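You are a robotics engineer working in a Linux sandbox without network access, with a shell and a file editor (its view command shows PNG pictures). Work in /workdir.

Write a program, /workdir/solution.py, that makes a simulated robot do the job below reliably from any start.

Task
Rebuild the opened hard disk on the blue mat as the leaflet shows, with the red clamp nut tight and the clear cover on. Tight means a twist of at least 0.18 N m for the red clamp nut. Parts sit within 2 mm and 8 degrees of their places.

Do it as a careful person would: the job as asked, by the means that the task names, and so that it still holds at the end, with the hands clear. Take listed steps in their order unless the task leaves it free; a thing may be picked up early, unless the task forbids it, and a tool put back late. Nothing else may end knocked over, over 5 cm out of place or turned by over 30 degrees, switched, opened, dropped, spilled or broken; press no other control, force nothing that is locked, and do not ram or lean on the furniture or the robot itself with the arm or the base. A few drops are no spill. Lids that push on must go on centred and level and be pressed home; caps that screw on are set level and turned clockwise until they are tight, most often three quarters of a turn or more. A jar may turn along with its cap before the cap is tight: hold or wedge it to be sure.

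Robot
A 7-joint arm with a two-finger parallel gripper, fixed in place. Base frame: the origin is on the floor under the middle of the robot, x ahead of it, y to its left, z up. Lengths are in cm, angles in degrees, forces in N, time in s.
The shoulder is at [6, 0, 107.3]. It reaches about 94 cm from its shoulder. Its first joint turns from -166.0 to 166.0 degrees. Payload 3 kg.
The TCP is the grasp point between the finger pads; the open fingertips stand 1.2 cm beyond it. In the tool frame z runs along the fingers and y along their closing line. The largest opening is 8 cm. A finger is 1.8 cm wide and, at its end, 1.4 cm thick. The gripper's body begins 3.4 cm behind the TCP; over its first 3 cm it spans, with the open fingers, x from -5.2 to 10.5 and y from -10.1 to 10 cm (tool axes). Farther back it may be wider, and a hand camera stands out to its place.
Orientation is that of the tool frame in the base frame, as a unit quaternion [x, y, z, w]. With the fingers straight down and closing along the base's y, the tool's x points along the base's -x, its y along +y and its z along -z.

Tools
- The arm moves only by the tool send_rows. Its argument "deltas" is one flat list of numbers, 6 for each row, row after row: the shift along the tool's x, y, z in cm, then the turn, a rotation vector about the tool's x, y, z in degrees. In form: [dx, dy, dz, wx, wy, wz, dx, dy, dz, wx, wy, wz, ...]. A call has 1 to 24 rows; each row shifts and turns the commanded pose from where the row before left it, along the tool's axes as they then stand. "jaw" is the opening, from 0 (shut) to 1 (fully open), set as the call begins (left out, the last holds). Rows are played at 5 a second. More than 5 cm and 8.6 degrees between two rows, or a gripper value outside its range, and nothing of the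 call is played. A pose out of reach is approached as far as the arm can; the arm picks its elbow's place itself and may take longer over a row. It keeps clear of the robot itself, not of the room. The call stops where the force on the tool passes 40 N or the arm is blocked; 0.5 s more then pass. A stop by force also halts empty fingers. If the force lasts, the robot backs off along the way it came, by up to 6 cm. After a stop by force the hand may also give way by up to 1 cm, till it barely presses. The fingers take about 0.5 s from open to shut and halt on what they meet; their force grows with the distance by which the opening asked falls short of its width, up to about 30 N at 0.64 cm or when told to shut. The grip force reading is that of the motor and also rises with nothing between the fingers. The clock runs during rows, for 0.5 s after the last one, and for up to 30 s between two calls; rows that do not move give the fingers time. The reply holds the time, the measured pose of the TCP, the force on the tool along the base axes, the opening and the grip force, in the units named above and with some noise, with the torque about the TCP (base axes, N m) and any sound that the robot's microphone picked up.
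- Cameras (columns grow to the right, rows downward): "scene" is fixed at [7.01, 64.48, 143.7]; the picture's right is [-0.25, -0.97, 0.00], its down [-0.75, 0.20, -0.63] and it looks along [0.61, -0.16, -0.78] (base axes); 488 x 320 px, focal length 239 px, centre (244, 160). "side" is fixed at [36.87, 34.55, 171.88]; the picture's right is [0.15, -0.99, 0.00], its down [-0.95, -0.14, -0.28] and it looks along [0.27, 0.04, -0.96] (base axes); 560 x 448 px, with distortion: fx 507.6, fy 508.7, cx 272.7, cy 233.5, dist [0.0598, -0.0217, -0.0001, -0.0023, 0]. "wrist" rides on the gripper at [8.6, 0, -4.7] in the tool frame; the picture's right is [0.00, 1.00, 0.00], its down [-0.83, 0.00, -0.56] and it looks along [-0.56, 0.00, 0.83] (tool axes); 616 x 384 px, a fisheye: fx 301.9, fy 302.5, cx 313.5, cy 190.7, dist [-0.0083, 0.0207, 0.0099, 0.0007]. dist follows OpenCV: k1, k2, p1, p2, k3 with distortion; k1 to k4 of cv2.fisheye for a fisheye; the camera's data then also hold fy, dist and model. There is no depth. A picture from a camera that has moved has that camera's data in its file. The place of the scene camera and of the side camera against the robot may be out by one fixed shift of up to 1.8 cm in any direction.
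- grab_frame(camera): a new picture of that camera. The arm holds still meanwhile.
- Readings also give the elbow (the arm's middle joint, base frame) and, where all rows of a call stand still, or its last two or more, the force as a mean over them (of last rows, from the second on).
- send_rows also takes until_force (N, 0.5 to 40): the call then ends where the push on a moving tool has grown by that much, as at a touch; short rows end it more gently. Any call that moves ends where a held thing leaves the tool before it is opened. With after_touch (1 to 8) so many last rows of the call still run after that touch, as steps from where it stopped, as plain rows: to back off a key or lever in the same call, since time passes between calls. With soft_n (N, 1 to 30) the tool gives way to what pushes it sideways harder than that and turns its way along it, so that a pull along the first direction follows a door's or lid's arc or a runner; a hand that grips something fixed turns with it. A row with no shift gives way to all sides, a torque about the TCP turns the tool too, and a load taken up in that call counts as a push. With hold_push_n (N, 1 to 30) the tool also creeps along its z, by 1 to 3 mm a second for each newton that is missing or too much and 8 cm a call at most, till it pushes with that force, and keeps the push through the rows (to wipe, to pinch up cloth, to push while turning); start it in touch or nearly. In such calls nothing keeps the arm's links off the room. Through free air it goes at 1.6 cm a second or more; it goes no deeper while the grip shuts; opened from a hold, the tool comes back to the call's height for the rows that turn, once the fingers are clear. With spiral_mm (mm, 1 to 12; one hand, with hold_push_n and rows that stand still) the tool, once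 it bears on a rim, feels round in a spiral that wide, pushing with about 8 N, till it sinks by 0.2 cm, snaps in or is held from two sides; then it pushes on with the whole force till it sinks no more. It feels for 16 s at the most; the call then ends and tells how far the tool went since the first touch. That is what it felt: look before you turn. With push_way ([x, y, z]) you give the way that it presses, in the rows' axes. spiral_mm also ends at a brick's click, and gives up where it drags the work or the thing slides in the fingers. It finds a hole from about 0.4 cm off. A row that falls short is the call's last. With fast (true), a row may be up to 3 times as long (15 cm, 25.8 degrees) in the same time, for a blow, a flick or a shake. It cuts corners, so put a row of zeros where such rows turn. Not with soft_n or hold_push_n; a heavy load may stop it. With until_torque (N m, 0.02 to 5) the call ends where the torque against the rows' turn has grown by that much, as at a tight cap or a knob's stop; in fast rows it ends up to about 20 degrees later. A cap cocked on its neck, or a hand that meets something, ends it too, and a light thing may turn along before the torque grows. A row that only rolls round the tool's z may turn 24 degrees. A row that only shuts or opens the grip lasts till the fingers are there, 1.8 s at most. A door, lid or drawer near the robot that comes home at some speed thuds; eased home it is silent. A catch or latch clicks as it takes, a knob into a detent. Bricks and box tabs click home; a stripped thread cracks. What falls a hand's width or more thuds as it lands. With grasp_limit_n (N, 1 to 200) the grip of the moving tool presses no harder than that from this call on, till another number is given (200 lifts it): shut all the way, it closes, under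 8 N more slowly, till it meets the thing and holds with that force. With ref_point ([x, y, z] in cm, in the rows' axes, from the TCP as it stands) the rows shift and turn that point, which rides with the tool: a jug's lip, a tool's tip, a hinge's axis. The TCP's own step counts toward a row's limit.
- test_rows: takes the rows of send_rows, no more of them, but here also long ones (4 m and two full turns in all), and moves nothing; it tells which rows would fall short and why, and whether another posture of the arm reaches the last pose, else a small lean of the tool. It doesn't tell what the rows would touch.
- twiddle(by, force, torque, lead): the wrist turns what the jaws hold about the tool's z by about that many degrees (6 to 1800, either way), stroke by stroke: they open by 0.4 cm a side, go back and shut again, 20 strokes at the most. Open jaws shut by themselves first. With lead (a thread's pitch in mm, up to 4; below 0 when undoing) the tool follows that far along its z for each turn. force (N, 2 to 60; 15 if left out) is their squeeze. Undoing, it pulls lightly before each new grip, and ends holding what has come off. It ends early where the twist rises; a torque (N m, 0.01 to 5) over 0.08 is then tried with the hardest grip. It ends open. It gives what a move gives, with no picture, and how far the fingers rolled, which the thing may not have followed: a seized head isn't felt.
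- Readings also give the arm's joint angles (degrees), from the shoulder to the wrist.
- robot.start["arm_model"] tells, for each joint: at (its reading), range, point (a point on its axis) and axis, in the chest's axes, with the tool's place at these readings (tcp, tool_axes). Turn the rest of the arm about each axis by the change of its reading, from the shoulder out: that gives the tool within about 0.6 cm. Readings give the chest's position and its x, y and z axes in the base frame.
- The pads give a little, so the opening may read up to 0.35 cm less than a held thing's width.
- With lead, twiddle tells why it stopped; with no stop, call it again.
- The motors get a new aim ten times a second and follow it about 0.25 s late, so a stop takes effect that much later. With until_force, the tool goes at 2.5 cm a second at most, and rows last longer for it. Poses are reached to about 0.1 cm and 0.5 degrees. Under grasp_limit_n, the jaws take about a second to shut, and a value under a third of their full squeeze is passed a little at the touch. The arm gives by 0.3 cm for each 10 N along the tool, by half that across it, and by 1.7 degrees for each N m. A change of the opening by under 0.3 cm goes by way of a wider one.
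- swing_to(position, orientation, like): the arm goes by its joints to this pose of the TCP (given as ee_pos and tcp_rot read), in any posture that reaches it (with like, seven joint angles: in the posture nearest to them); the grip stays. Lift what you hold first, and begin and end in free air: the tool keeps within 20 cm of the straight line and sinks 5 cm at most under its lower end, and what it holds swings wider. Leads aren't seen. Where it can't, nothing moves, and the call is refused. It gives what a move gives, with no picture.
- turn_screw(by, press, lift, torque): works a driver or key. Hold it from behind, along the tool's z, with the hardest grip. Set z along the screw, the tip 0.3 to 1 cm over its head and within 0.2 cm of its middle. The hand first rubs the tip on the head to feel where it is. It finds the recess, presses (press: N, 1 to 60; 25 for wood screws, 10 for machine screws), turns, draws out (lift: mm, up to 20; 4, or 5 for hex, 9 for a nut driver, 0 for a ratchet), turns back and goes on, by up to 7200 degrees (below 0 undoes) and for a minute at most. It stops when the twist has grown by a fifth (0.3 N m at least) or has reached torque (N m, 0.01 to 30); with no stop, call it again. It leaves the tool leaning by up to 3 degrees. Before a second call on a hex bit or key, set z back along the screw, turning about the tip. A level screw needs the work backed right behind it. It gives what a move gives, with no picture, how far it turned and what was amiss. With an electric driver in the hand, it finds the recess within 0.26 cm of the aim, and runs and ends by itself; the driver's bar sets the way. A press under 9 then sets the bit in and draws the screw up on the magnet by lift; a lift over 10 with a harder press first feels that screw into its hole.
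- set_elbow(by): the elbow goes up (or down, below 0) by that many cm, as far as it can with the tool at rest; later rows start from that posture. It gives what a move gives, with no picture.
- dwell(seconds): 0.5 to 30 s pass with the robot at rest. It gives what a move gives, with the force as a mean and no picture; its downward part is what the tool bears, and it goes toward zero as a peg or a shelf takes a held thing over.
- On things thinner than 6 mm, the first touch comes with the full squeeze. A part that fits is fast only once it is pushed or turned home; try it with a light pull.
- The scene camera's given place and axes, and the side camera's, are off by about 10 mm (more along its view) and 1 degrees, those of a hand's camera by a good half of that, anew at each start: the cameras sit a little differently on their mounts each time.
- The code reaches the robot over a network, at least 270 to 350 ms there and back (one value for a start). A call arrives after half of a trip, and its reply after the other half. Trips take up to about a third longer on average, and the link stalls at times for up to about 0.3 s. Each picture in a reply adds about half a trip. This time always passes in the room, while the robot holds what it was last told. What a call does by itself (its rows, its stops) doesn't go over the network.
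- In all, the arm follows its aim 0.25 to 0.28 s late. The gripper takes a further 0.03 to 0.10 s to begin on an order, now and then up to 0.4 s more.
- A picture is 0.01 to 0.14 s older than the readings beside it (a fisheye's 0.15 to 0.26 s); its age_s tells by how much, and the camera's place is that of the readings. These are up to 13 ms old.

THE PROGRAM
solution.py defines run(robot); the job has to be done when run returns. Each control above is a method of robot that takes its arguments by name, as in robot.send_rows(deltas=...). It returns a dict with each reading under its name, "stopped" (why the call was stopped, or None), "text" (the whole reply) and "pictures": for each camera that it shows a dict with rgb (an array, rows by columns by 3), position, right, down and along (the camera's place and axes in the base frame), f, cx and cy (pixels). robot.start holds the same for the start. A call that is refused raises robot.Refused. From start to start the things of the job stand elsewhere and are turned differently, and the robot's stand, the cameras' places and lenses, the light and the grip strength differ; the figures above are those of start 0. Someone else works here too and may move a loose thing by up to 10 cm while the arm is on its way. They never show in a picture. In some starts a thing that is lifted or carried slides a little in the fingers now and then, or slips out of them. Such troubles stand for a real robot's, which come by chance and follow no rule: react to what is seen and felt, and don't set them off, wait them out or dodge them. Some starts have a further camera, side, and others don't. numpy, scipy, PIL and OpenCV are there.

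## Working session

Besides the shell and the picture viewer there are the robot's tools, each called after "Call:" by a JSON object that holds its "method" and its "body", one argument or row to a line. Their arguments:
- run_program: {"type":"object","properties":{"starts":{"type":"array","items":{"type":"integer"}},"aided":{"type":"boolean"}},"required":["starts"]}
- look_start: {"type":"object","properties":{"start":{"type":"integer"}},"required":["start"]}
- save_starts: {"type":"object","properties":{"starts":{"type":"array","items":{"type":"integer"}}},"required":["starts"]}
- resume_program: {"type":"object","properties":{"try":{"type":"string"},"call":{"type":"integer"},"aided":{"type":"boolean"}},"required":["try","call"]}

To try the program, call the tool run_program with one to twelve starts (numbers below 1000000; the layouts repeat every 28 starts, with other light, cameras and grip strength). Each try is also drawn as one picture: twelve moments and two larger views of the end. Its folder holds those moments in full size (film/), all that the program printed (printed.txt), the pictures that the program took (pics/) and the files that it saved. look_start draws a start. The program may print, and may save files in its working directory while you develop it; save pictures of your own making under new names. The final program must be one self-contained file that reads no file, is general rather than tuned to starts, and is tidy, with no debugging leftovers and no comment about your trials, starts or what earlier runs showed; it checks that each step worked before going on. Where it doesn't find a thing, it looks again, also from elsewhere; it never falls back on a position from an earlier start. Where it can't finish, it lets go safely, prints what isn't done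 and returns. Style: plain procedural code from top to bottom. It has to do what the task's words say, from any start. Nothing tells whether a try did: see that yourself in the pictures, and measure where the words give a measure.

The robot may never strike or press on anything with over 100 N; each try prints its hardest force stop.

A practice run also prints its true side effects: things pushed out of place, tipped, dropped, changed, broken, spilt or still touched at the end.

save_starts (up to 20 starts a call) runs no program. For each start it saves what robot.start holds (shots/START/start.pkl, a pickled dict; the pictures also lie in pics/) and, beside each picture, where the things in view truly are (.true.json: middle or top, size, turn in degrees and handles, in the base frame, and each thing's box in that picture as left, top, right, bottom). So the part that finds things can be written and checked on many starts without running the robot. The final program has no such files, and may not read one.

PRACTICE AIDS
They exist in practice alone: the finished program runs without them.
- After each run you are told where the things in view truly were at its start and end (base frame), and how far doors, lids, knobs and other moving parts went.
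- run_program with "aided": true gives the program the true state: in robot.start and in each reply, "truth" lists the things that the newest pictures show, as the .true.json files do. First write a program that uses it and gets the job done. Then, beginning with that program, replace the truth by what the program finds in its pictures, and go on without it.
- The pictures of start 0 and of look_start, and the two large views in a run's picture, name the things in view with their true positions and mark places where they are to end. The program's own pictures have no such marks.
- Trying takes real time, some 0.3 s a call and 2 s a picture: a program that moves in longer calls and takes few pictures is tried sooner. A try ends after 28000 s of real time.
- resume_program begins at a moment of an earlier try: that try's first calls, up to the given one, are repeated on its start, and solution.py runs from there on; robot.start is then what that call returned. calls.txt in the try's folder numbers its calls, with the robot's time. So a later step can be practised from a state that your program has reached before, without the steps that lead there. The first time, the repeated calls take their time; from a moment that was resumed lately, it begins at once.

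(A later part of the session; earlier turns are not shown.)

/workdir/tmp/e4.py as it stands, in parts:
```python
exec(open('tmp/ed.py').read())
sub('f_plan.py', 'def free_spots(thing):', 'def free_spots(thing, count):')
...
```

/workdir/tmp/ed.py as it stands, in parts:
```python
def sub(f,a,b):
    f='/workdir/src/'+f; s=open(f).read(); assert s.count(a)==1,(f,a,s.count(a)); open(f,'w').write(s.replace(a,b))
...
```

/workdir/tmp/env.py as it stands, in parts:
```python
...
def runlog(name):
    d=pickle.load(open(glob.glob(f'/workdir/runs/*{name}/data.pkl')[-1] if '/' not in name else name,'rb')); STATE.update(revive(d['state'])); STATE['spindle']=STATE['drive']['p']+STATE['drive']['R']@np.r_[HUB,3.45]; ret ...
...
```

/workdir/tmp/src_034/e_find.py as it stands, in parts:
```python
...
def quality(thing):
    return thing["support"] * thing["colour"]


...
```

```bash
cd /workdir; cat src/g_do.py; cat src/x_drop.py src/x_debug.py; cat build.sh final.sh
```

```text
# ---------- Carrying a part ----------

def forget(thing):
    STATE["loose"] = [other for other in STATE["loose"] if other is not thing]


def expect(old, new):
    """Note where a part that was handled should be now, until it is looked at."""
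    forget(old)
    STATE["loose"].append(dict(new, handled=True))


def is_holding(grip):
    return -0.5 < STATE["reply"]["finger_gap"] - grip["width"] < 0.25


def held_pose(grip):
    R = STATE["R"] @ grip["R"].T
    return STATE["p"] - R @ grip["p"], R


def imprint(model, p, R, view):
    """A model of a part's edges just as they show in the fingers, to compare with after it has been carried."""
    seen = fit(model, p, R, [view], [0.08, 0.05, 0.08, 0.5, 1.5, 0.5], (6, 3), STATE["R"])
    edges = visible_edges(model["edges"], seen["p"], seen["R"], view)
    uv, normal, weight, offset = edge_hits(edges, seen["p"], seen["R"], view, 2.5)
    points = p + edges[:, 0] @ R.T
    side = unit(np.cross(edges[:, 1], (view["at"] - points) @ R))
    rate = ((project(view, points + 0.01 * side @ R.T) - project(view, points)) * normal).sum(1) / 0.01
    edges[:, 0] += side * (((uv - project(view, points)) * normal).sum(1) / rate)[:, None]
    return dict(model, edges=edges[(weight > 0.4) & (offset < 2)])


def slid_grip(grip, view):
    """The grip as it is now, if the picture shows that the part has slid down in the fingers."""
    p, R = held_pose(grip)
    still = fit(grip["imprint"], p, R, [view], [0.02, 0.02, 0.03, 0.3, 0.3, 0.3], (2.5, 1.5))
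    slid = max((fit(grip["imprint"], p - sag * UP, R, [view], [0.02, 0.02, 0.2, 0.3, 0.3, 0.3], (5, 3, 2, 1.5))
                for sag in (0.15, 0.35, 0.55, 0.75)), key=lambda seen: seen["support"])
    log("carried", f"still {still['support']:.2f} slid {slid['support']:.2f} n {len(grip['imprint']['edges'])}", slid["p"] - p, true_grip(grip))
    if slid["support"] < still["support"] + 0.12:
        return grip
    return dict(grip, p=grip["p"] + R[2] * (p - slid["p"])[2])


def take(robot, thing, plan):
    """Check from just over a part that it is still there, grip it and lift it; return the true grip, or None."""
    model, grip, way = thing["model"], plan["grip"], plan["pick"]
    pose = way["pose"]
    p, R = tool_for(pose, grip)
    if not travel(robot, np.r_[p[:2], max(outline_of(thing)[:, 2].max() + 2.4, p[2] + 1.5)], R, jaw=way["opening"] / 8):
        STATE["failed"].append((p, R))
        return None
    seen = fit(model, pose["p"], pose["R"], [snap(robot)], [0.1, 0.1, 0.001, 0.001, 0.001, 1], (2.5, 1.5))
    log("hover", seen, pose)
    if quality(seen) < 0.3 * quality(thing):
        STATE["failed"].append((p, R))
        return None
    if move(robot, p + 0.25 * UP, R, step=0.5, until_force=6):
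        settle(robot, p, R, 0.08)
        if grip["shallow"]:
            rise(robot, -0.25, 0.05, until_force=3)
    if np.linalg.norm(STATE["p"] - p) < 0.5:
        set_jaw(robot, 0)
        if is_holding(grip):
            view = snap_hand(robot)
            grip = dict(grip, p=grip["p"] + grip["R"] @ ((STATE["p"] - p) @ R * (1, 0, 1)))
            grip["imprint"] = imprint(model, *held_pose(grip), view)
            log("gripped", true_grip(grip))
            if rise(robot, 1.2, 0.3, until_force=12, soft_n=2) and is_holding(grip):
                return grip
        log("missed")
        set_jaw(robot, way["opening"])
    STATE["failed"].append((p, R))
    rise(robot, 2)
    return None


def bring(robot, way, grip):
    """Carry the held part to just over its place and tell whether the tool got there."""
    p, R = tool_for(way["pose"], grip)
    load = (way["pose"]["model"]["hull"] - grip["p"]) @ grip["R"]
    if travel(robot, p + (max(way["pose"]["depth"], way["left"]) + 1.3) * UP, R, load):
        return True
    if is_holding(grip):
        STATE["failed"].append((p, R))
        rise(robot, 2)
    return False


def slide_down(robot, height):
    """Go down gently, giving way sideways, until the tool is at this height or held up; return what is left."""
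    for _ in range(5):
        before = STATE["p"]
        rise(robot, height - before[2], 0.1, until_force=6, soft_n=1)
        log("lowered", STATE["p"] - before, "%.2f" % (STATE["p"][2] - height))
        touched = "force" in (STATE["reply"]["stopped"] or "")
        if not touched or STATE["p"][2] < height + 0.2 or np.linalg.norm(STATE["p"] - before) < 0.03:
            break
    return STATE["p"][2] - height


def lower(robot, p, R, grip, depth):
    """Lower the held part onto its pin or into its pocket, trying a little to each side if it stands on the rim."""
    if move(robot, p + (depth + 0.3) * UP, R, step=0.3, until_force=8):
        settle(robot, p + (depth + 0.3) * UP, R, 0.05)
    for x, y in ((0.15, 0), (-0.15, 0), (0, 0.15), (0, -0.15), (0.3, 0), (-0.3, 0), (0, 0)):
        if not is_holding(grip) or slide_down(robot, p[2]) < max(depth - 0.7, 0.2) or not depth:
            return True
        rise(robot, 0.25)
        settle(robot, np.r_[(p + R @ (x, y, 0))[:2], STATE["p"][2]], R, 0.04)
    slide_down(robot, p[2])
    return False


def put(robot, way, grip):
    """Set the held part down, press the cover home, let go and draw the hand back."""
    pose = way["pose"]
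    depth = max(pose["depth"] - way["left"], 0)
    grip = slid_grip(grip, snap_hand(robot))
    p, R = tool_for(pose, grip)
    if lower(robot, p + way["left"] * UP, R, grip, depth) and pose["model"] is COVER and depth:
        rise(robot, -0.8, 0.1, until_force=11)
    set_jaw(robot, way["opening"])
    if pose["model"] is PLATTER:
        rise(robot, 0.6, 0.2, soft_n=1)
        set_jaw(robot, 8)
    away = (depth + 1.5) * UP if tilt_of(-R) < 45 else 6 * unit(0.3 * UP - R[:, 2])
    move(robot, STATE["aim"][0] + away, step=0.5, soft_n=2)


def carry(robot, thing, plan):
    """Carry out a plan. The part goes back if its place is out of reach; if it falls, it is expected under the way."""
    log("plan", show_plan(plan))
    grip = take(robot, thing, plan)
    if grip is None:
        return
    way = plan["place"]
    if not bring(robot, way, grip) and is_holding(grip):
        way = dict(plan["pick"], pose=dict(plan["pick"]["pose"], depth=1.0))
        bring(robot, way, grip)
    if is_holding(grip):
        put(robot, way, grip)
        expect(thing, way["pose"])
    else:
        log("lost")
        back = (thing["p"] - STATE["p"])[:2]
        spot = STATE["p"][:2] + unit(back) * min(np.linalg.norm(back), 6)
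        expect(thing, dict(thing, p=np.r_[spot, STATE["mat"]["p"][2] + 0.5 - lowest(thing["model"], thing["R"])]))


# ---------- One step of the leaflet ----------

def in_drive(spot, height):
    return STATE["drive"]["p"] + STATE["drive"]["R"] @ np.r_[spot, height]


def seat_for(model, spot, foot, yaw, entry):
    return dict(model=model, p=in_drive(spot, foot), R=STATE["drive"]["R"] @ turned(yaw * UP), depth=entry - foot)


def sits_at(thing, seat):
    """Whether a part is seen on its seat; the nut may be anywhere along its thread."""
    model, shift = seat["model"], thing["p"] - seat["p"]
    turn = seat["R"].T @ thing["R"]
    return (np.linalg.norm(shift[:2]) < 0.17 and abs(shift[2]) < (0.36 if model is NUT else 0.17) and tilt_of(turn) < 4
            and (not model["period"] or abs(wrap(bearing(turn[:, 0]), model["period"])) < 6)
            and thing["support"] > (0.28 if model is COVER else 0.35) and thing["colour"] > 0.4)


def choose(model):
    """The loose part of this kind to go on with: one that was handled, else one in the drive, else the nearest."""
    def rank(thing):
        return not thing.get("handled"), not is_in_drive(thing), np.linalg.norm(thing["p"] - SHOULDER)

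    return min((thing for thing in STATE["loose"] if thing["model"] is model), key=rank, default=None)


def inspect(robot, guess, seat):
    """Look closely where a part should be; return it as measured, or None, and the views."""
    model, target = guess["model"], middle_of(guess)
    distance = 17 if model is COVER else 13.5
    views = look(robot, target, 2, distance)
    if np.linalg.norm(guess["p"] - seat["p"]) < 0.1:
        thing = refine(guess, views)
        log("seated", thing, guess)
        if sits_at(thing, seat) and thing["support"] > 0.6:
            return thing, views
    views += look(robot, target, 1, distance, earlier=views)
    thing = measure(guess, views, True)
    log("inspected", thing, guess)
    if (model is RAMP or model is FILTER) and tilt_of(thing["R"]) > 45 and thing["colour"] > 0.7:
        views += look(robot, middle_of(thing), 4, distance, 20, apart=60)
        thing = measure(thing, views, True)
        log("all round", thing, guess)
    return (thing if is_sure(thing) and is_new(thing, surroundings(guess)) else None), views


def locate(robot, guess, seat):
    """Measure a part where it is expected; if it is not there, search the mat again, each time from elsewhere."""
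    near = middle_of(guess) if guess else None
    for shift in (0, 3, -3, None):
        views = []
        if guess:
            thing, views = inspect(robot, guess, seat)
            forget(guess)
            if thing:
                STATE["loose"].append(dict(thing, handled=guess.get("handled")))
                return STATE["loose"][-1]
        if shift is not None:
            close = [] if near is None else look(robot, near, 3, 18 + shift, 8, apart=50)
            spot_parts(survey(robot, shift) + close + (views if shift else []), near)
            log("searched", len(STATE["loose"]) + len(STATE["fitted"]))
            guess = choose(seat["model"])
    return None


def set_aside(robot, guess, seat):
    """Move a part that is in the way to a free spot; False if it cannot be gripped."""
    seat = dict(seat, model=guess["model"])
    thing = locate(robot, guess, seat)
    if thing and np.linalg.norm(thing["p"] - guess["p"]) < 3:
        plan = plan_moving(thing, False)
        if not plan:
            return False
        carry(robot, thing, plan)
        locate(robot, STATE["loose"][-1], seat)
    return True


def clear_drive(robot, seat):
    """Take out what lies in the drive before its turn and tell whether the drive is clear."""
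    for _ in range(6):
        strays = [thing for thing in STATE["loose"] if thing["model"] is not seat["model"] and is_in_drive(thing)]
        if not strays:
            return True
        if not set_aside(robot, strays[0], seat):
            break
    return False


def tighten(robot, nut):
    """Screw the nut down and tell whether the twist rose to the torque asked for."""
    p = np.r_[STATE["spindle"][:2], nut["p"][2] + 1.2]
    R = attitude(bearing(p - SHOULDER) + 45)
    travel(robot, p + 2.5 * UP, R, jaw=4 / 8)
    if not move(robot, p + 0.2 * UP, R, step=0.5, until_force=6):
        rise(robot, 2)
        return False
    settle(robot, p, R, 0.05)
    for torque in (0.3, 0.3, 0.24):
        reply = note(robot.twiddle(by=900, force=25, torque=torque, lead=2))
        STATE["aim"] = STATE["p"], STATE["R"]
        log("twiddle", STATE["p"] - p)
        if "stopped:" in reply["text"]:
            break
    rise(robot, 2)
    return "rose to the torque" in reply["text"]


def fit_part(robot, seat):
    """Work on one part until it is seen on its seat, and the nut is also tight and seen to have gone down."""
    model, tight = seat["model"], False
    for _ in range(12):
        if not clear_drive(robot, seat):
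            return False
        thing = locate(robot, choose(model), seat)
        if thing is None:
            return False
        if sits_at(thing, seat):
            if model is not NUT or (tight and thing["p"][2] < seat["p"][2] - 0.17):
                forget(thing)
                STATE["fitted"].append(dict(seat, p=np.r_[seat["p"][:2], thing["p"][2]]) if model is NUT else seat)
                return True
            tight = tighten(robot, thing)
            expect(thing, seat)
            continue
        fallen = tilt_of(thing["R"]) > 45
        plan = plan_fitting(thing, seat) or (fallen and plan_moving(thing, True)) or plan_moving(thing, False)
        if plan:
            carry(robot, thing, plan)
            continue
        log("no plan")
        obstacle = find_obstacle(thing)
        if not obstacle or not set_aside(robot, obstacle, seat):
            return False
    return False


# ---------- The job ----------

def find_workplace(robot):
    """Find the mat, the drive and the parts; tell whether the drive was found."""
    pictures = list(robot.start["pictures"].values())
    for turn in (30, -60, 90, None):
        STATE["mat"] = find_mat([picture(raw) for raw in pictures], BENCH_HEIGHT)
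        if STATE["mat"]:
            break
        if turn is None:
            return False
        move(robot, np.r_[STATE["p"][:2], BENCH_HEIGHT + 35])
        move(robot, SHOULDER + turned(turn * UP) @ (STATE["p"] - SHOULDER), turned(turn * UP) @ STATE["R"], still=2)
        pictures += [robot.grab_frame(camera=camera)["pictures"][camera] for camera in ("scene", "wrist")]
    for shift in (0, 3, -3):
        STATE["drive"], views = calibrate(robot, survey(robot, shift))
        if STATE["drive"]:
            height = STATE["drive"]["p"][2]
            STATE["spindle"] = in_drive(HUB, SPINDLE_TOP)
            STATE["mat"] = find_mat(views[:6], height) or dict(STATE["mat"], p=np.r_[STATE["mat"]["p"][:2], height])
            STATE["boards"] = find_boards(views)
            spot_parts(views)
            log("found", len(STATE["loose"]))
            return True
    return False


def let_go(robot):
    """Set down whatever is still in the fingers and lift the hand clear."""
    STATE["aim"] = STATE["p"], STATE["R"]
    if STATE["reply"]["finger_gap"] > 0.5 and STATE["reply"]["grip_force"] > 8:
        rise(robot, STATE["mat"]["p"][2] - STATE["p"][2], until_force=4)
        set_jaw(robot, min(STATE["reply"]["finger_gap"] + 1, 8))
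    rise(robot, 10, 2)


def run(robot):
    STATE.clear()
    STATE.update({"bias": np.zeros(3), "camera error": np.zeros(6), "gain": np.ones(3, np.float32),
                  "loose": [], "fitted": [], "failed": []})
    note(robot.start)
    STATE["aim"] = STATE["p"], STATE["R"]
    try:
        if find_workplace(robot):
            for step in STEPS:
                STATE["step"] = step[0]["name"]
                if not fit_part(robot, seat_for(*step)):
                    break
        else:
            print("The drive on the blue mat was not found.")
    except robot.Refused as refusal:
        print("The robot refused a call:", refusal)
    let_go(robot)
    left = [model["name"] for model, *_ in STEPS[len(STATE["fitted"]):]]
    print("Not fitted: " + ", ".join(left) if left else "All parts are fitted, the nut is tight and the cover is on.")

import os
NUMBER = int(os.getcwd().split("start")[-1].split("/")[0]) if "start" in os.getcwd() else os.getpid()
RNG = np.random.default_rng(NUMBER)
DROPS = {0: [0, 1, 6, 7, 10, 11], 1: [0, 2, 5, 8, 9, 10], 2: [3, 4, 7, 8, 10, 11], 3: [0, 4, 6, 7, 8, 9]}[NUMBER % 4]
_bring = bring
class Dropper:
    def __init__(s, robot, width): s.robot = robot; s.Refused = robot.Refused; s.width = width; s.done = False
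    def __getattr__(s, name): return getattr(s.robot, name)
    def send_rows(s, deltas, **k):
        D = np.reshape(deltas, (-1, 6)); n = len(D) - 2
        if s.done or n < 3: return s.robot.send_rows(deltas=deltas, **k)
        s.done = True; i = int(RNG.integers(1, n))
        s.robot.send_rows(deltas=D[:i].ravel().tolist())
        s.robot.send_rows(deltas=D[i:i + 3].ravel().tolist(), jaw=min(s.width + 1.0, 8) / 8)
        r = s.robot.send_rows(deltas=[0.0] * 18, jaw=0); s.where = f"row {i}/{n}"
        return dict(r, stopped="the held thing left the tool")
def bring(robot, way, grip):
    n = len(STATE["fitted"])
    if n in DROPS and way["pose"]["depth"] and way["pose"]["model"] is STEPS[n][0]:
        DROPS.remove(n); d = Dropper(robot, grip["width"]); ok = _bring(d, way, grip); log("DROPPED", getattr(d, "where", "not"))
        return ok
    return _bring(robot, way, grip)

import pickle, time
DEBUG = dict(log=[], t0=time.time(), lines=[], robot=None, last={})
TRUTH = {"orange ramp": "orange head ramp", "silver yoke": "silver magnet yoke", "blue yoke": "blue magnet yoke", "white filter": "white air filter", "clear cover": "clear service cover"}
def plain(x):
    if isinstance(x, dict): return {k: (v["name"] if k == "model" and isinstance(v, dict) else plain(v)) for k, v in x.items() if k not in ("views", "view", "reference", "imprint")}
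    if isinstance(x, (list, tuple)): return [plain(v) for v in x]
    return x
def fmt(a, n=2): return "[" + " ".join(f"{x:.{n}f}" for x in np.ravel(a)) + "]"
def true_grip(grip):
    DEBUG["log"].append(dict(tag="grip", items=[plain(grip)], step=STATE.get("step"), model=grip["imprint"]["name"]))
    model = grip["imprint"]; p, R = held_pose(grip); c = p + R @ [-0.88 * (model["name"] == "head stack"), 0, model["height"] / 2]
    ts = [t for t in DEBUG["last"].get("truth") or [] if t["name"] == TRUTH.get(model["name"], model["name"])]
    if not ts: return ""
    t = min(ts, key=lambda t: np.linalg.norm(np.array(t["centre"]) - c))
    return "TRUE " + fmt((np.array(t["centre"]) - c) @ STATE["R"]) + f" tilt {t['tilt'] - tilt_of(R):.0f}"
def show_plan(pl):
    DEBUG["log"].append(dict(tag="planned", items=[plain(pl)], step=STATE.get("step")))
    g = pl['grip']; p, R = tool_for(pl['pick']['pose'], g); p2, R2 = tool_for(pl['place']['pose'], g)
    return '%s %s %.1f(%.1f %.1f %.1f) w%.1f L%.2f lean %d/%d tilt %d' % (pl['place']['pose']['model']['name'][:5], 'fit' if pl['place']['pose']['depth'] else 'MOVE', pl['cost'], g['cost'], pl['pick']['cost'], pl['place']['cost'], g['width'], pl['place']['left'], tilt_of(-R), tilt_of(-R2), tilt_of(pl['place']['pose']['R']))
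def log(tag, *items):
    r = STATE["reply"]; text = ""
    if len(items) == 2 and isinstance(items[0], dict):
        a, b = items
        text = f"q {a['support']:.2f}*{a['colour']:.2f} "
        ts = [t for t in DEBUG["last"].get("truth") or [] if t["name"] == TRUTH.get(a["model"]["name"], a["model"]["name"])]
        if ts:
            c = middle_of(a) - 0.88 * a["R"][:, 0] * (a["model"] is HEAD); t = min(ts, key=lambda t: np.linalg.norm(t["centre"] - c))
            if np.linalg.norm(t["centre"] - c) > 0.25 or abs(t["tilt"] - tilt_of(a["R"])) > 3 or t["tilt"] > 3: text += f"TRUE {fmt(t['centre'] - c, 1)} z {t['centre'][2]} tilt {t['tilt']}/{tilt_of(a['R']):.0f} "
        text += "d " + fmt((a["p"] - b["p"]) @ STATE["drive"]["R"]) + " r " + fmt(Rotation.from_matrix(b["R"].T @ a["R"]).as_rotvec(degrees=True), 0)
    elif items: text = " ".join(fmt(i) if isinstance(i, np.ndarray) else str(plain(i)) for i in items)
    extra = [l for l in r["text"].split("\n") if l.split(":")[0] not in ("clock", "ee_pos", "tcp_rot", "force", "mean force", "ft_torque", "finger_gap", "grip_force", "joint angles", "elbow", "chest position", "chest axes", "joints allow a turn about the tool's z of", "truth") and not l.startswith("stopped in")]
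    line = f"{r['clock']:.0f} #{DEBUG.get('calls')} p{sum('raw' in e for e in DEBUG['log'])-1} {str(STATE.get('step'))[:8]}: {tag} {text}" + (f" gap {r['finger_gap']} F {fmt(r.get('mean force') or r['force'], 1)} " if tag in ("gripped", "missed", "lowered", "lost", "carried") else " ") + " ".join(x[:160] for x in extra)
    DEBUG["lines"].append(line); DEBUG["log"].append(dict(tag=tag, items=plain(items), step=STATE.get("step"), loose=plain(STATE["loose"]) if tag in ("found", "searched", "plan", "no plan") else None, fitted=plain(STATE["fitted"]) if tag in ("plan", "no plan", "searched") else None))
    open("log.txt", "a").write(line + "\n")
_snap = snap
def snap(robot):
    view = _snap(robot); r = DEBUG["last"]; raw = dict(r["pictures"]["wrist"]); raw["rgb"] = cv2.imencode(".png", raw["rgb"])[1]
    DEBUG["log"].append(dict(raw=raw, truth=r.get("truth"), last={k: v for k, v in STATE["reply"].items() if k not in ("pictures", "truth")}, step=STATE.get("step")))
    return view
class Spy:
    def __init__(self, robot): self.robot = robot; self.start = robot.start; self.Refused = robot.Refused; DEBUG["calls"] = 0
    def __getattr__(self, name):
        def call(**k):
            r = getattr(self.robot, name)(**k); DEBUG["last"] = r; DEBUG["calls"] += 1
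            sound = [l for l in r.get("text", "").split("\n") if l.startswith("sound") or "heard" in l]
            if (r.get("stopped") and name != "twiddle") or sound: open("log.txt", "a").write(f"   #{DEBUG['calls']} {name} {str(r['stopped']).split(';')[0][:120].replace('the force on the tool changed by as much as was asked', 'FORCE')} at {r['ee_pos']} F {r['force']} gap {r['finger_gap']} {sound or ''}\n")
            return r
        return call
_run = run
def run(robot):
    try: _run(Spy(robot))
    finally:
        pickle.dump(dict(log=DEBUG["log"], state=plain({k: v for k, v in STATE.items() if k != "reply"})), open("data.pkl", "wb"))
        print("real", round(time.time() - DEBUG["t0"]), "clock", STATE["reply"]["clock"])
#!/bin/sh
cd /workdir; cat src/[a-p]_*.py $1 > solution.py; python3 -c "import ast;ast.parse(open('/workdir/solution.py').read())" && wc -l solution.py
#!/bin/sh
cd /workdir; cat src/[a-p]_*.py | grep -v '^ *log(' | grep -v 'STATE\["step"\]' > solution.py; python3 -c "import ast;ast.parse(open('/workdir/solution.py').read())" && wc -l solution.py && md5sum solution.py
```

```bash
cd /workdir; cat tmp/env.py; for f in t33 t44 t63 t69 t70; do echo "--- $f"; cat tmp/$f.py; done; cat tmp/lg.sh; ls; ls runs 2>/dev/null | tail -5
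```

```text
import pickle,glob,time,sys,os
for f in ('a_core','b_models','c_see'): exec(open(f'/workdir/src/{f}.py').read())
MODELS = {"orange head ramp": RAMP, "platter": PLATTER, "spacer ring": SPACER, "red clamp nut": NUT,
          "silver magnet yoke": SILVER_YOKE, "head stack": HEAD, "blue magnet yoke": BLUE_YOKE,
          "white air filter": FILTER, "clear service cover": COVER}
np.set_printoptions(precision=2,suppress=True,linewidth=200)
STATE.update({'camera error':np.zeros(6),'gain':np.ones(3,np.float32)})
def dev(r):
    l=r['last']; R=Rotation.from_quat(l['tcp_rot']).as_matrix(); raw=r['pictures']['wrist']
    v=develop(raw,np.array(l['ee_pos'])+STATE.get('bias',np.array([0,0,-0.1])),R,l['finger_gap']); v['truth']=r.get('truth'); v['last']=l
    return v
def save(n,im): cv2.imwrite(n,np.clip(im,0,255).astype(np.uint8)[...,::-1])
def overlay(view,model,p,R,size=160,zoom=3,at=None,reach=1.5):
    c=project(view,(p if at is None else at)[None])[0]; M=np.float32([[-zoom,0,zoom*(size/2+c[0])],[0,-zoom,zoom*(size/2+c[1])]])
    im=cv2.warpAffine(255*(np.clip(view['rgb'],0,255)/255)**0.8,M,(size*zoom,size*zoom),flags=cv2.INTER_CUBIC)
    if model is None: return im
    e=visible_edges(model['edges'],p,R,view)
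    if len(e):
        h,a,w,o=edge_hits(e,p,R,view,reach)
        for uv,ww,oo in zip(project(view,p+e[:,0]@R.T),w,o):
            x,y=M@np.r_[uv,1]; cv2.circle(im,(int(round(x)),int(round(y))),1,(0,255,0) if ww>0.3 and oo<0.8 else (255,0,255),-1)
    return im
def tile(ims,n):
    ims=list(ims)+[ims[0]*0]*(-len(ims)%n)
    return np.vstack([np.hstack(ims[i:i+n]) for i in range(0,len(ims),n)])
for f in sorted(glob.glob('/workdir/src/[d-p]_*.py')): exec(open(f).read())
import json
def from_png(f,gap=8):
    raw=json.load(open(f[:-4]+'.json')); raw['rgb']=cv2.imread(f)[...,::-1].copy()
    A=picture(raw)['axes']; R=A@np.array([[0,1,0],[-0.8271,0,-0.5621],[-0.5621,0,0.8271]]); p=np.array(raw['position'])-R@MOUNT
    v=develop(raw,p,R,gap); v['tool']=(p,R); return v
DATA=[59,60,62,63,65,66,69,70,77,79,81]
def load(s,run='010'):
    d=pickle.load(open(f'/workdir/runs/{run}_start{s}/data.pkl','rb')); STATE.update({'camera error':d['error'],'bias':d['bias'],'mat':d['mat'],'drive':d['drive']}); return d
def groups(d,name):
    G={}
    for r in d['log']:
        if isinstance(r['tag'],tuple) and name in r['tag'][0]: G.setdefault(tuple(r['tag'][1]),[]).append(r)
    out=[]
    for c,rs in G.items():
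        t=min([t for t in rs[-1]['truth'] if t['name']==rs[-1]['tag'][0]],key=lambda t:np.linalg.norm(np.array(t['centre'])-c))
        out.append((t,[dev(r) for r in rs]))
    return out
def true_pose(t,dz=0):
    n=t['name']; R=turned((t['yaw']+90*('yoke' in n))*UP); c=np.array(t['centre'],float); h={'orange head ramp':1.5,'platter':.13,'spacer ring':.4,'red clamp nut':.75,'silver magnet yoke':1.0,'blue magnet yoke':.55,'head stack':1.4,'white air filter':1.6,'clear service cover':4.25}[n]
    if t['tilt']>170: R=R@turned([180,0,0])
    return c+R@np.array([0.88*(n=='head stack'),0,-h/2])+[0,0,dz],R
def residuals(model,g,V):
    out=[]
    for v in V:
        E=model['edges']; tc=unit((v['at']-g['p'])@g['R']-E[:,0]); ok=((E[:,2]*tc).sum(1)>0)!=((E[:,3]*tc).sum(1)>0); ok&=sample(v['clear'],project(v,g['p']+E[:,0]@g['R'].T))>.9
        idx=np.nonzero(ok)[0]; e=E[idx]
        if not len(e): continue
        h,a,w,o=edge_hits(e,g['p'],g['R'],v,3); P=g['p']+e[:,0]@g['R'].T; uv=project(v,P); n=unit(e[:,4]*[1,1,0])
        J=[((project(v,P+0.01*d@g['R'].T)-uv)*a).sum(1)/0.01 for d in (n,UP)]
        out.append(np.c_[idx,((h-uv)*a).sum(1),w,J[0],J[1]])
    return np.vstack(out)
def report(model,res):
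    E=model['edges']; r=np.vstack(res); idx=r[:,0].astype(int)
    key=[('vert',) if e[1,2] else (round(e[0,2],2),tuple(e[5]),bool(e[3].any()),round(float((e[0,:2]@unit(e[4,:2]))*2))/2) for e in E]
    for k in dict.fromkeys(key):
        m=np.array([key[i]==k for i in idx]); q=r[m&(r[:,2]>0.3)]
        if len(q)<15: continue
        x=least_squares(lambda x:np.r_[q[:,1]-q[:,3:]@x,x*3],[0,0],loss='cauchy',f_scale=0.4); 
        print('    ',str(k).replace('np.float64',''),'n',m.sum(),'hit %.2f'%(len(q)/m.sum()),'out %.3f dz %.3f'%tuple(x.x),'mad %.2f'%np.median(np.abs(x.fun)))
def sets(n,runs=('016_start113','016_start114','017_start118','017_start93','017_start98'),tag='inspected'):
    for run in runs:
        L=runlog(run); seen=[]
        for e in L:
            if 'raw' in e: seen.append(e)
            elif e['tag']==tag and e['items'][0]['model'] is MODELS[n] and e['items'][0]['support']>0.35:
                th=e['items'][0]; t=min([t for t in seen[-1]['truth'] if t['name']==n],key=lambda t:np.linalg.norm(t['centre']-th['p']))
                yield run[-3:],t,STATE['mat']['p'][2],th,[pic(x) for x in seen[-3 if tag=='inspected' else -2:]]
NAMES={m['name']:m for m in PARTS+[DRIVE]}
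def revive(x):
    if isinstance(x,dict): return {k:(NAMES.get(v,v) if k=='model' else revive(v)) for k,v in x.items()}
    if isinstance(x,list): return [revive(v) for v in x]
    return x
def runlog(name):
    d=pickle.load(open(glob.glob(f'/workdir/runs/*{name}/data.pkl')[-1] if '/' not in name else name,'rb')); STATE.update(revive(d['state'])); STATE['spindle']=STATE['drive']['p']+STATE['drive']['R']@np.r_[HUB,3.45]; return revive(d['log'])
def pic(e):
    raw=dict(e['raw']); raw['rgb']=cv2.imdecode(raw['rgb'],1); return dev(dict(last=e['last'],pictures=dict(wrist=raw),truth=e['truth']))
def pics(L): return [e for e in L if 'raw' in e]
def events(L,tag,step=None):
    last=None
    for e in L:
        if 'raw' in e: last=e
        elif e['tag']==tag and (step is None or step in e['step']): yield e,last
def held_pose_v(v,grip):
    p,R=v['tool']; return p-R@grip['R'].T@grip['p'],R@grip['R'].T
def crop(v,model,p,R,box=(200,230,430,384),zoom=2):
    im=cv2.resize(255*(np.clip(v['rgb'][box[1]:box[3],box[0]:box[2]],0,255)/255)**0.8,None,fx=zoom,fy=zoom,interpolation=cv2.INTER_CUBIC)
    if model is None: return im
    e=visible_edges(model['edges'],p,R,v)
    if len(e):
        h,a,w,o=edge_hits(e,p,R,v,1.5)
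        for uv,ww,oo in zip(project(v,p+e[:,0]@R.T),w,o):
            x,y=(uv-box[:2]+0.5)*zoom-0.5; cv2.circle(im,(int(round(x)),int(round(y))),1,(0,255,0) if ww>0.3 and oo<0.8 else (255,0,255),-1)
    return im
--- t33
exec(open('/workdir/tmp/env.py').read())
exec(open('/workdir/src/x_debug.py').read().split('def log(')[0].replace('import pickle, time',''))
def state_at(L,tag='no plan',k=-1):
    e=[e for e in L if e.get('tag')==tag][k]; STATE['loose']=e['loose']; STATE['fitted']=e['fitted']; STATE['failed']=[]
def plan_for(thing,seat): return plan_fitting(thing, seat) or (tilt_of(thing["R"]) > 45 and plan_moving(thing, True)) or plan_moving(thing, False)
if __name__=='__main__':
  for run,n in (('018_start145',0),('018_start147',4)):
    L=runlog(run); state_at(L); th=STATE['loose'][-1]; t0=time.time(); pl=plan_for(th,seat_for(*STEPS[n])); print(run,pl and show_plan(pl),time.time()-t0)
  L=runlog('018_start150'); state_at(L); STATE['loose'].pop(); P=pics(L); V=[pic(p) for p in P[105:114]]
  mat=STATE['mat']; t0=time.time()
  space = evidence(V, mat["p"], mat["yaw"], 72, 46, mat["p"][2] + np.arange(-0.3, 4.7, 0.3), 0.2)
  for th in (False,True):
    G=search(SILVER_YOKE, space, orientations(SILVER_YOKE, th), mat["p"][2] + np.array([-0.1, 3.7]), 9); print(time.time()-t0)
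    for g in G:
        m=measure(g,V); print(middle_of(g),'%.0f %.2f'%(tilt_of(g['R']),g['score']),'->',middle_of(m),'%.0f %.2f*%.2f %.0f'%(tilt_of(m['R']),m['support'],m['colour'],m['surplus']),is_sure(m))
  print(time.time()-t0)
--- t44
exec(open('/workdir/tmp/t33.py').read().split("if __name__")[0])
def why(th,gs):
    things=surroundings(th); from collections import Counter; C=Counter()
    for g in gs:
        for pose in alike(th):
            p,R=tool_for(pose,g); body=p+BODY@R.T-0.3*UP; room=gaps(np.vstack([body,p+fingers(g['width'],g['width']+.55)@R.T]),things)
            k=(('unreach' if not reachable(p,R,71.4) else ''),('leaflet' if leaflet_gap(body)<0 else ''),('body' if room[:len(body)].min()<0.04 else ''),('fing' if room[len(body):].min()<0.04 else ''),'board' if ((on_mat(body)[:, 2] < 2.4) & (board_distance(body) < 1)).any() else '')
            C[' '.join(k).split().__str__()]+=1
            if sum(map(bool,k))<=1 and '-v' in sys.argv: print(k,'%.1f'%g['cost'],yaw_and_lean(p,R),'span %.1f'%np.linalg.norm(wrist_offset(p,R)),'leaf %.1f'%leaflet_gap(body),'room %.2f'%room.min())
    print(C)
if __name__=='__main__':
  for run,m in (('025_start186',HEAD),('025_start188',FILTER)):
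    L=runlog(run); state_at(L); th=choose(m); print(th['p'],on_mat(th['p']),bearing(th['R'][:,0]),STATE['mat']['size'],STATE['mat']['yaw'],np.linalg.norm((th['p']-SHOULDER)[:2]))
    why(th,grips(th,m['grips']+m['spare'],(0,.5,-.5)))
  P=pics(L); a=[pic(P[i])['rgb'] for i in (192,197)]; L=runlog('025_start186'); P=pics(L); a+=[pic(P[i])['rgb'] for i in (97,99)]; save('tmp/a.png',tile(a,2))
--- t63
# re-run logged searches: python3 tmp/t63.py tag run...
exec(open('/workdir/tmp/t53.py').read().split("\nif __name__")[0])
def score(V):
    T={}
    for v in V:
        for t in v['truth'] or []: T[(t['name'],tuple(t['centre']))]=t
    out=[]
    for th in STATE['loose']:
        n=th['model']['name']; ts=[t for t in T.values() if t['name']==TRUTH.get(n,n)]
        t=min(ts,key=lambda t:np.linalg.norm(err(th,t))) if ts else None
        if t is None or np.linalg.norm(err(th,t))>0.45 or abs(t['tilt']-tilt_of(th['R']))>12 and th['model']['period']: out.append('BAD %s %s'%(n,t and brief(th,t)))
    for m in PARTS:
        k=sum(o['model'] is m for o in STATE['loose']+STATE['fitted'])
        if k<m['count']: out.append('MISSING %s %s'%(m['name'],[(t['centre'],t['tilt']) for t in T.values() if t['name']==TRUTH.get(m['name'],m['name'])]))
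    return out
if __name__=='__main__':
  for run in sys.argv[2:]:
    L=runlog(run); seen=[]; guess=None; first=True
    for e in L:
        if 'raw' in e: seen.append(e)
        elif e['tag']=='inspected': guess=e['items'][1]
        elif e['tag']=='plan': first=True; loose=e['loose']
        elif e['tag']==sys.argv[1] and first:
            t0=time.time(); first=False
            if e['tag']=='found': V=[pic(p) for p in seen[-14:]]; STATE['loose']=[]; STATE['fitted']=[]; spot_parts(V)
            else:
                V=[pic(p) for p in seen[-9:]]; STATE['fitted']=e['fitted']
                STATE['loose']=[o for o in e['loose'] if o['model']['name']!=e['step']]; spot_parts(V,guess and middle_of(guess))
            print(run[-3:],len(seen),e['step'],'was',e['items'],'%.0fs'%(time.time()-t0),score(V),flush=True)
--- t69
exec(open('/workdir/tmp/t33.py').read().split("if __name__")[0])
L=runlog('035_start280'); P=pics(L); mat=STATE['mat']
e=[e for e in L if e.get('tag')=='searched' and e['step']=='silver yoke'][0]; STATE['fitted']=e['fitted']
V=[pic(p) for p in P[163:172]]; tc=np.array([68.0,35.7,75.8])
for region in ((mat["p"], mat["yaw"], 72, 46),(np.array([63.98,35.95,76]),mat['yaw'],26,26)):
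  space = evidence(V, *region, mat["p"][2] + np.arange(-0.3, 4.7, 0.3), 0.2)
  for turns in orientations(SILVER_YOKE):
    G=search(SILVER_YOKE, space, turns, mat["p"][2] + np.array([-0.1, 3.7]), 9); print(len(turns))
    for g in G:
        m=measure(g,V); print('  ',middle_of(g),'%.0f %.2f'%(tilt_of(g['R']),g['score']),'->',middle_of(m),'%.0f %.2f*%.2f %.0f'%(tilt_of(m['R']),m['support'],m['colour'],m['surplus']),is_sure(m),'***' if np.linalg.norm(middle_of(m)-tc)<1.5 else '')
ims=[overlay(v,None,tc,None,size=100) for v in V]
fp=[e for e in L if e.get('tag')=='inspected' and e['step']=='silver yoke'][2]['items'][0]
ims+=[overlay(pic(P[k]),SILVER_YOKE,fp['p'],fp['R'],size=100) for k in (172,173,174)]
save('tmp/a.png',tile(ims,4))
--- t70
exec(open('/workdir/tmp/t33.py').read().split("if __name__")[0])
ims=[]
L=runlog('035_start285'); P=pics(L); state_at(L,'plan',-1); th=choose(FILTER); D=STATE['drive']
print('filter in drive',(middle_of(th)-D['p'])@D['R'],D['R'].T@th['R'])
for k in (174,175,176,181): ims.append(overlay(pic(P[k]),None,middle_of(th),None,size=160,zoom=2))
L=runlog('035_start306'); P=pics(L); state_at(L,'no plan',-1); th=choose(FILTER); D=STATE['drive']
print('far filter',middle_of(th),np.linalg.norm((middle_of(th)-SHOULDER)[:2]),bearing(middle_of(th)-SHOULDER),on_mat(middle_of(th)),th['R'])
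for k in (133,134,135,138): ims.append(overlay(pic(P[k]),None,middle_of(th),None,size=160,zoom=2))
L=runlog('035_start287'); P=pics(L); state_at(L,'plan',-1); th=choose(HEAD); print('head',th['R'])
for k in (287,288,289,229): ims.append(overlay(pic(P[k]),None,middle_of(th) if k>230 else [e for e in L if e.get('tag')=='inspected' and e['step']=='head stack'][2]['items'][0]['p'],None,size=160,zoom=2))
print([(round(c,1),g['width'],round(tilt_of(R))) for c,g,R in handlings(th,True)][:20])
save('tmp/a.png',tile(ims,4))
#!/usr/bin/env python3
import sys,re
W=int(sys.argv[2]) if len(sys.argv)>2 else 170
for l in open(f'/workdir/runs/{sys.argv[1]}/log.txt'):
    l=l.rstrip()
    if 'twiddle' in l and 'rose to' in l or ': lost' in l and '--' not in sys.argv or re.search(r': (hover q 0\.[4-9]|inspected q 0\.[5-9].\*(0\.[7-9]|1)\S* d \[-?0\.[01]. -?0\.[01]. -?0\.[01].\]|seated q 0\.[4-9].\*(0\.[6-9]|1)\S* d \[-?0\.0. -?0\.0. -?0\.0.\] r \[-?[012] -?[012] -?[0-3]\]|gripped|lowered \[.*\] -?0\.[01]. |short .*|(seated|inspected) q 0\.[3-9].\*(0\.[6-9]|1)\S* d \[-?0\.0. -?0\.0. -?0\.0.\] r \[-?[012] -?[012] -?[0-3]\]|plan .* fit |twiddle .*900|found 12)',l): continue
    m=re.search(r'carried still (\S+) slid (\S+) .*TRUE \[(\S+) (\S+) (\S+)\] tilt (\S+)',l)
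    if m and float(m[2])<float(m[1])+0.12 and abs(float(m[3]))<0.2 and float(m[5])<0.05 and abs(float(m[6]))<3: continue
    if l.startswith('   #') and 'FORCE' in l: continue
    l=re.sub(r' gap .*','',re.sub(r' F \[.*','',l)).replace('send_rows stopped in','')
    print(re.sub('fingers rolled.*torque asked for','TIGHT',l)[:W])
build.sh
final.sh
pics
runs
shots
solution.py
src
start0
tmp
035_start287
035_start292
035_start293
035_start302
035_start306
```

```bash
cd /workdir; grep -h "hover" runs/035_start292/log.txt | tail -8 | cut -c1-150; grep -h "hover" runs/035_start302/log.txt | tail -8| cut -c1-150; cat > tmp/t71.py <<'E'
exec(open('/workdir/tmp/t33.py').read().split("if __name__")[0])
for run in sorted(glob.glob('/workdir/runs/03[0145]_*/data.pkl')):
    L=runlog(run)
    for e in L:
        if e.get('tag')=='hover':
            a,b=e['items']
            if quality(a)<0.45*quality(b) or a['surplus']<0: print(run[14:26],a['model']['name'],'%.2f*%.2f sur %.1f'%(a['support'],a['colour'],a['surplus']),'q0 %.2f'%quality(b), 'FAIL' if quality(a)<0.3*quality(b) else '')
E
python3 tmp/t71.py
```

```text
1017 #444 p155 silver y: hover q 0.00*1.00 TRUE [-0.0 -0.0 0.0] z 75.7 tilt 180/180 d [0.00 0.00 0.00] r [0 0 0] 
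1038 #453 p159 silver y: hover q 0.00*1.00 TRUE [0.0 -0.0 0.0] z 75.7 tilt 180/180 d [0.00 0.00 0.00] r [0 0 0] 
1057 #461 p163 silver y: hover q 0.00*1.00 TRUE [0.0 -0.0 0.0] z 75.7 tilt 180/180 d [0.00 0.00 0.00] r [0 0 0] 
1075 #469 p167 silver y: hover q 0.00*1.00 TRUE [0.0 -0.0 0.0] z 75.7 tilt 180/180 d [0.00 0.00 0.00] r [0 0 0] 
1097 #478 p171 silver y: hover q 0.00*1.00 TRUE [-0.0 -0.0 0.0] z 75.7 tilt 180/180 d [0.00 0.00 0.00] r [0 0 0] 
1120 #487 p175 silver y: hover q 0.00*1.00 TRUE [0.0 -0.0 0.0] z 75.7 tilt 180/180 d [0.00 0.00 0.00] r [0 0 0] 
1142 #496 p179 silver y: hover q 0.00*1.00 TRUE [-0.0 -0.0 0.0] z 75.7 tilt 180/180 d [0.00 0.00 0.00] r [0 0 0] 
1164 #505 p183 silver y: hover q 0.00*1.00 TRUE [-0.0 -0.0 0.0] z 75.7 tilt 180/180 d [0.00 0.00 0.00] r [0 0 0] 
1158 #523 p177 head sta: hover q 0.00*0.79 TRUE [-0.1 -0.0 0.1] z 75.9 tilt 180/180 d [0.00 0.00 0.00] r [0 0 0] 
1176 #531 p181 head sta: hover q 0.00*0.77 TRUE [-0.0 -0.0 0.1] z 75.9 tilt 180/180 d [0.00 0.00 0.00] r [0 0 0] 
1194 #539 p185 head sta: hover q 0.00*0.91 TRUE [-0.0 -0.0 0.1] z 75.9 tilt 180/180 d [0.00 0.00 0.00] r [0 0 0] 
1212 #547 p189 head sta: hover q 0.00*0.80 TRUE [-0.0 -0.0 0.1] z 75.9 tilt 180/180 d [0.00 0.00 0.00] r [0 0 0] 
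1230 #555 p193 head sta: hover q 0.00*0.86 TRUE [-0.0 -0.0 0.1] z 75.9 tilt 180/180 d [0.00 0.00 0.00] r [0 0 0] 
1249 #563 p197 head sta: hover q 0.00*0.79 TRUE [-0.0 -0.0 0.1] z 75.9 tilt 180/180 d [0.00 0.00 0.00] r [0 0 0] 
1268 #571 p201 head sta: hover q 0.00*0.90 TRUE [-0.0 -0.0 0.1] z 75.9 tilt 180/180 d [0.00 0.00 0.00] r [0 0 0] 
1287 #579 p205 head sta: hover q 0.00*0.87 TRUE [-0.0 -0.0 0.1] z 75.9 tilt 180/180 d [0.00 0.00 0.00] r [0 0 0] 
030_start238 head stack 0.75*0.38 sur 31.8 q0 0.75 
030_start250 head stack 0.05*0.00 sur -29.4 q0 0.70 FAIL
031_start225 orange ramp 0.01*0.00 sur -20.1 q0 0.74 FAIL
034_start260 clear cover 0.33*1.00 sur -4.5 q0 0.46 
035_start280 silver yoke 0.22*1.00 sur -16.3 q0 0.51 
035_start280 silver yoke 0.23*1.00 sur -14.7 q0 0.46 
035_start287 head stack 0.42*0.63 sur 2.6 q0 0.71 
035_start292 silver yoke 0.00*1.00 sur 0.0 q0 0.68 FAIL
035_start292 silver yoke 0.00*1.00 sur 0.0 q0 0.60 FAIL
035_start292 silver yoke 0.00*1.00 sur 0.0 q0 0.73 FAIL
035_start292 silver yoke 0.00*1.00 sur 0.0 q0 0.77 FAIL
035_start292 silver yoke 0.00*1.00 sur 0.0 q0 0.76 FAIL
035_start292 silver yoke 0.00*1.00 sur 0.0 q0 0.75 FAIL
035_start292 silver yoke 0.00*1.00 sur 0.0 q0 0.75 FAIL
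035_start292 silver yoke 0.00*1.00 sur 0.0 q0 0.75 FAIL
035_start292 silver yoke 0.00*1.00 sur 0.0 q0 0.78 FAIL
035_start292 silver yoke 0.00*1.00 sur 0.0 q0 0.78 FAIL
035_start302 head stack 0.00*0.85 sur 0.0 q0 0.68 FAIL
035_start302 head stack 0.00*0.96 sur 0.0 q0 0.64 FAIL
035_start302 head stack 0.00*0.79 sur 0.0 q0 0.63 FAIL
035_start302 head stack 0.00*0.77 sur 0.0 q0 0.65 FAIL
035_start302 head stack 0.00*0.91 sur 0.0 q0 0.64 FAIL
035_start302 head stack 0.00*0.80 sur 0.0 q0 0.66 FAIL
035_start302 head stack 0.00*0.86 sur 0.0 q0 0.66 FAIL
035_start302 head stack 0.00*0.79 sur 0.0 q0 0.63 FAIL
035_start302 head stack 0.00*0.90 sur 0.0 q0 0.65 FAIL
035_start302 head stack 0.00*0.87 sur 0.0 q0 0.67 FAIL
```

```bash
cd /workdir; cp -r src tmp/src_035; python3 - <<'E'
exec(open('tmp/ed.py').read())
sub('src/g_do.py','    if quality(seen) < 0.3 * quality(thing):','    if seen["surplus"] < 0 and quality(seen) < 0.3 * quality(thing):')
E
cat tmp/ed.py; grep -n 'seen\["surplus"\] < 0' src/g_do.py; ./final.sh
```

```text
def sub(f,a,b):
    f='/workdir/src/'+f; s=open(f).read(); assert s.count(a)==1,(f,a,s.count(a)); open(f,'w').write(s.replace(a,b))
def between(f,a,b,new):
    f='/workdir/src/'+f; s=open(f).read(); i=s.index(a); j=s.index(b,i+1) if b else len(s); open(f,'w').write(s[:i]+new+s[j:])
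1537 solution.py
34f7f8390d42e2427243e013c88e82a1  solution.pyTraceback (most recent call last):
  File "<stdin>", line 2, in <module>
  File "<string>", line 2, in sub
FileNotFoundError: [Errno 2] No such file or directory: '/workdir/src/src/g_do.py'
```

```bash
cd /workdir; python3 - <<'E'
exec(open('tmp/ed.py').read())
sub('g_do.py','    if quality(seen) < 0.3 * quality(thing):','    if seen["surplus"] < 0 and quality(seen) < 0.3 * quality(thing):')
E
grep -n 'seen\["surplus"\] < 0' src/g_do.py; ./final.sh
```

```text
58:    if seen["surplus"] < 0 and quality(seen) < 0.3 * quality(thing):
1537 solution.py
ae4fbcc625ecf11b36ed81f8021ea241  solution.py
```

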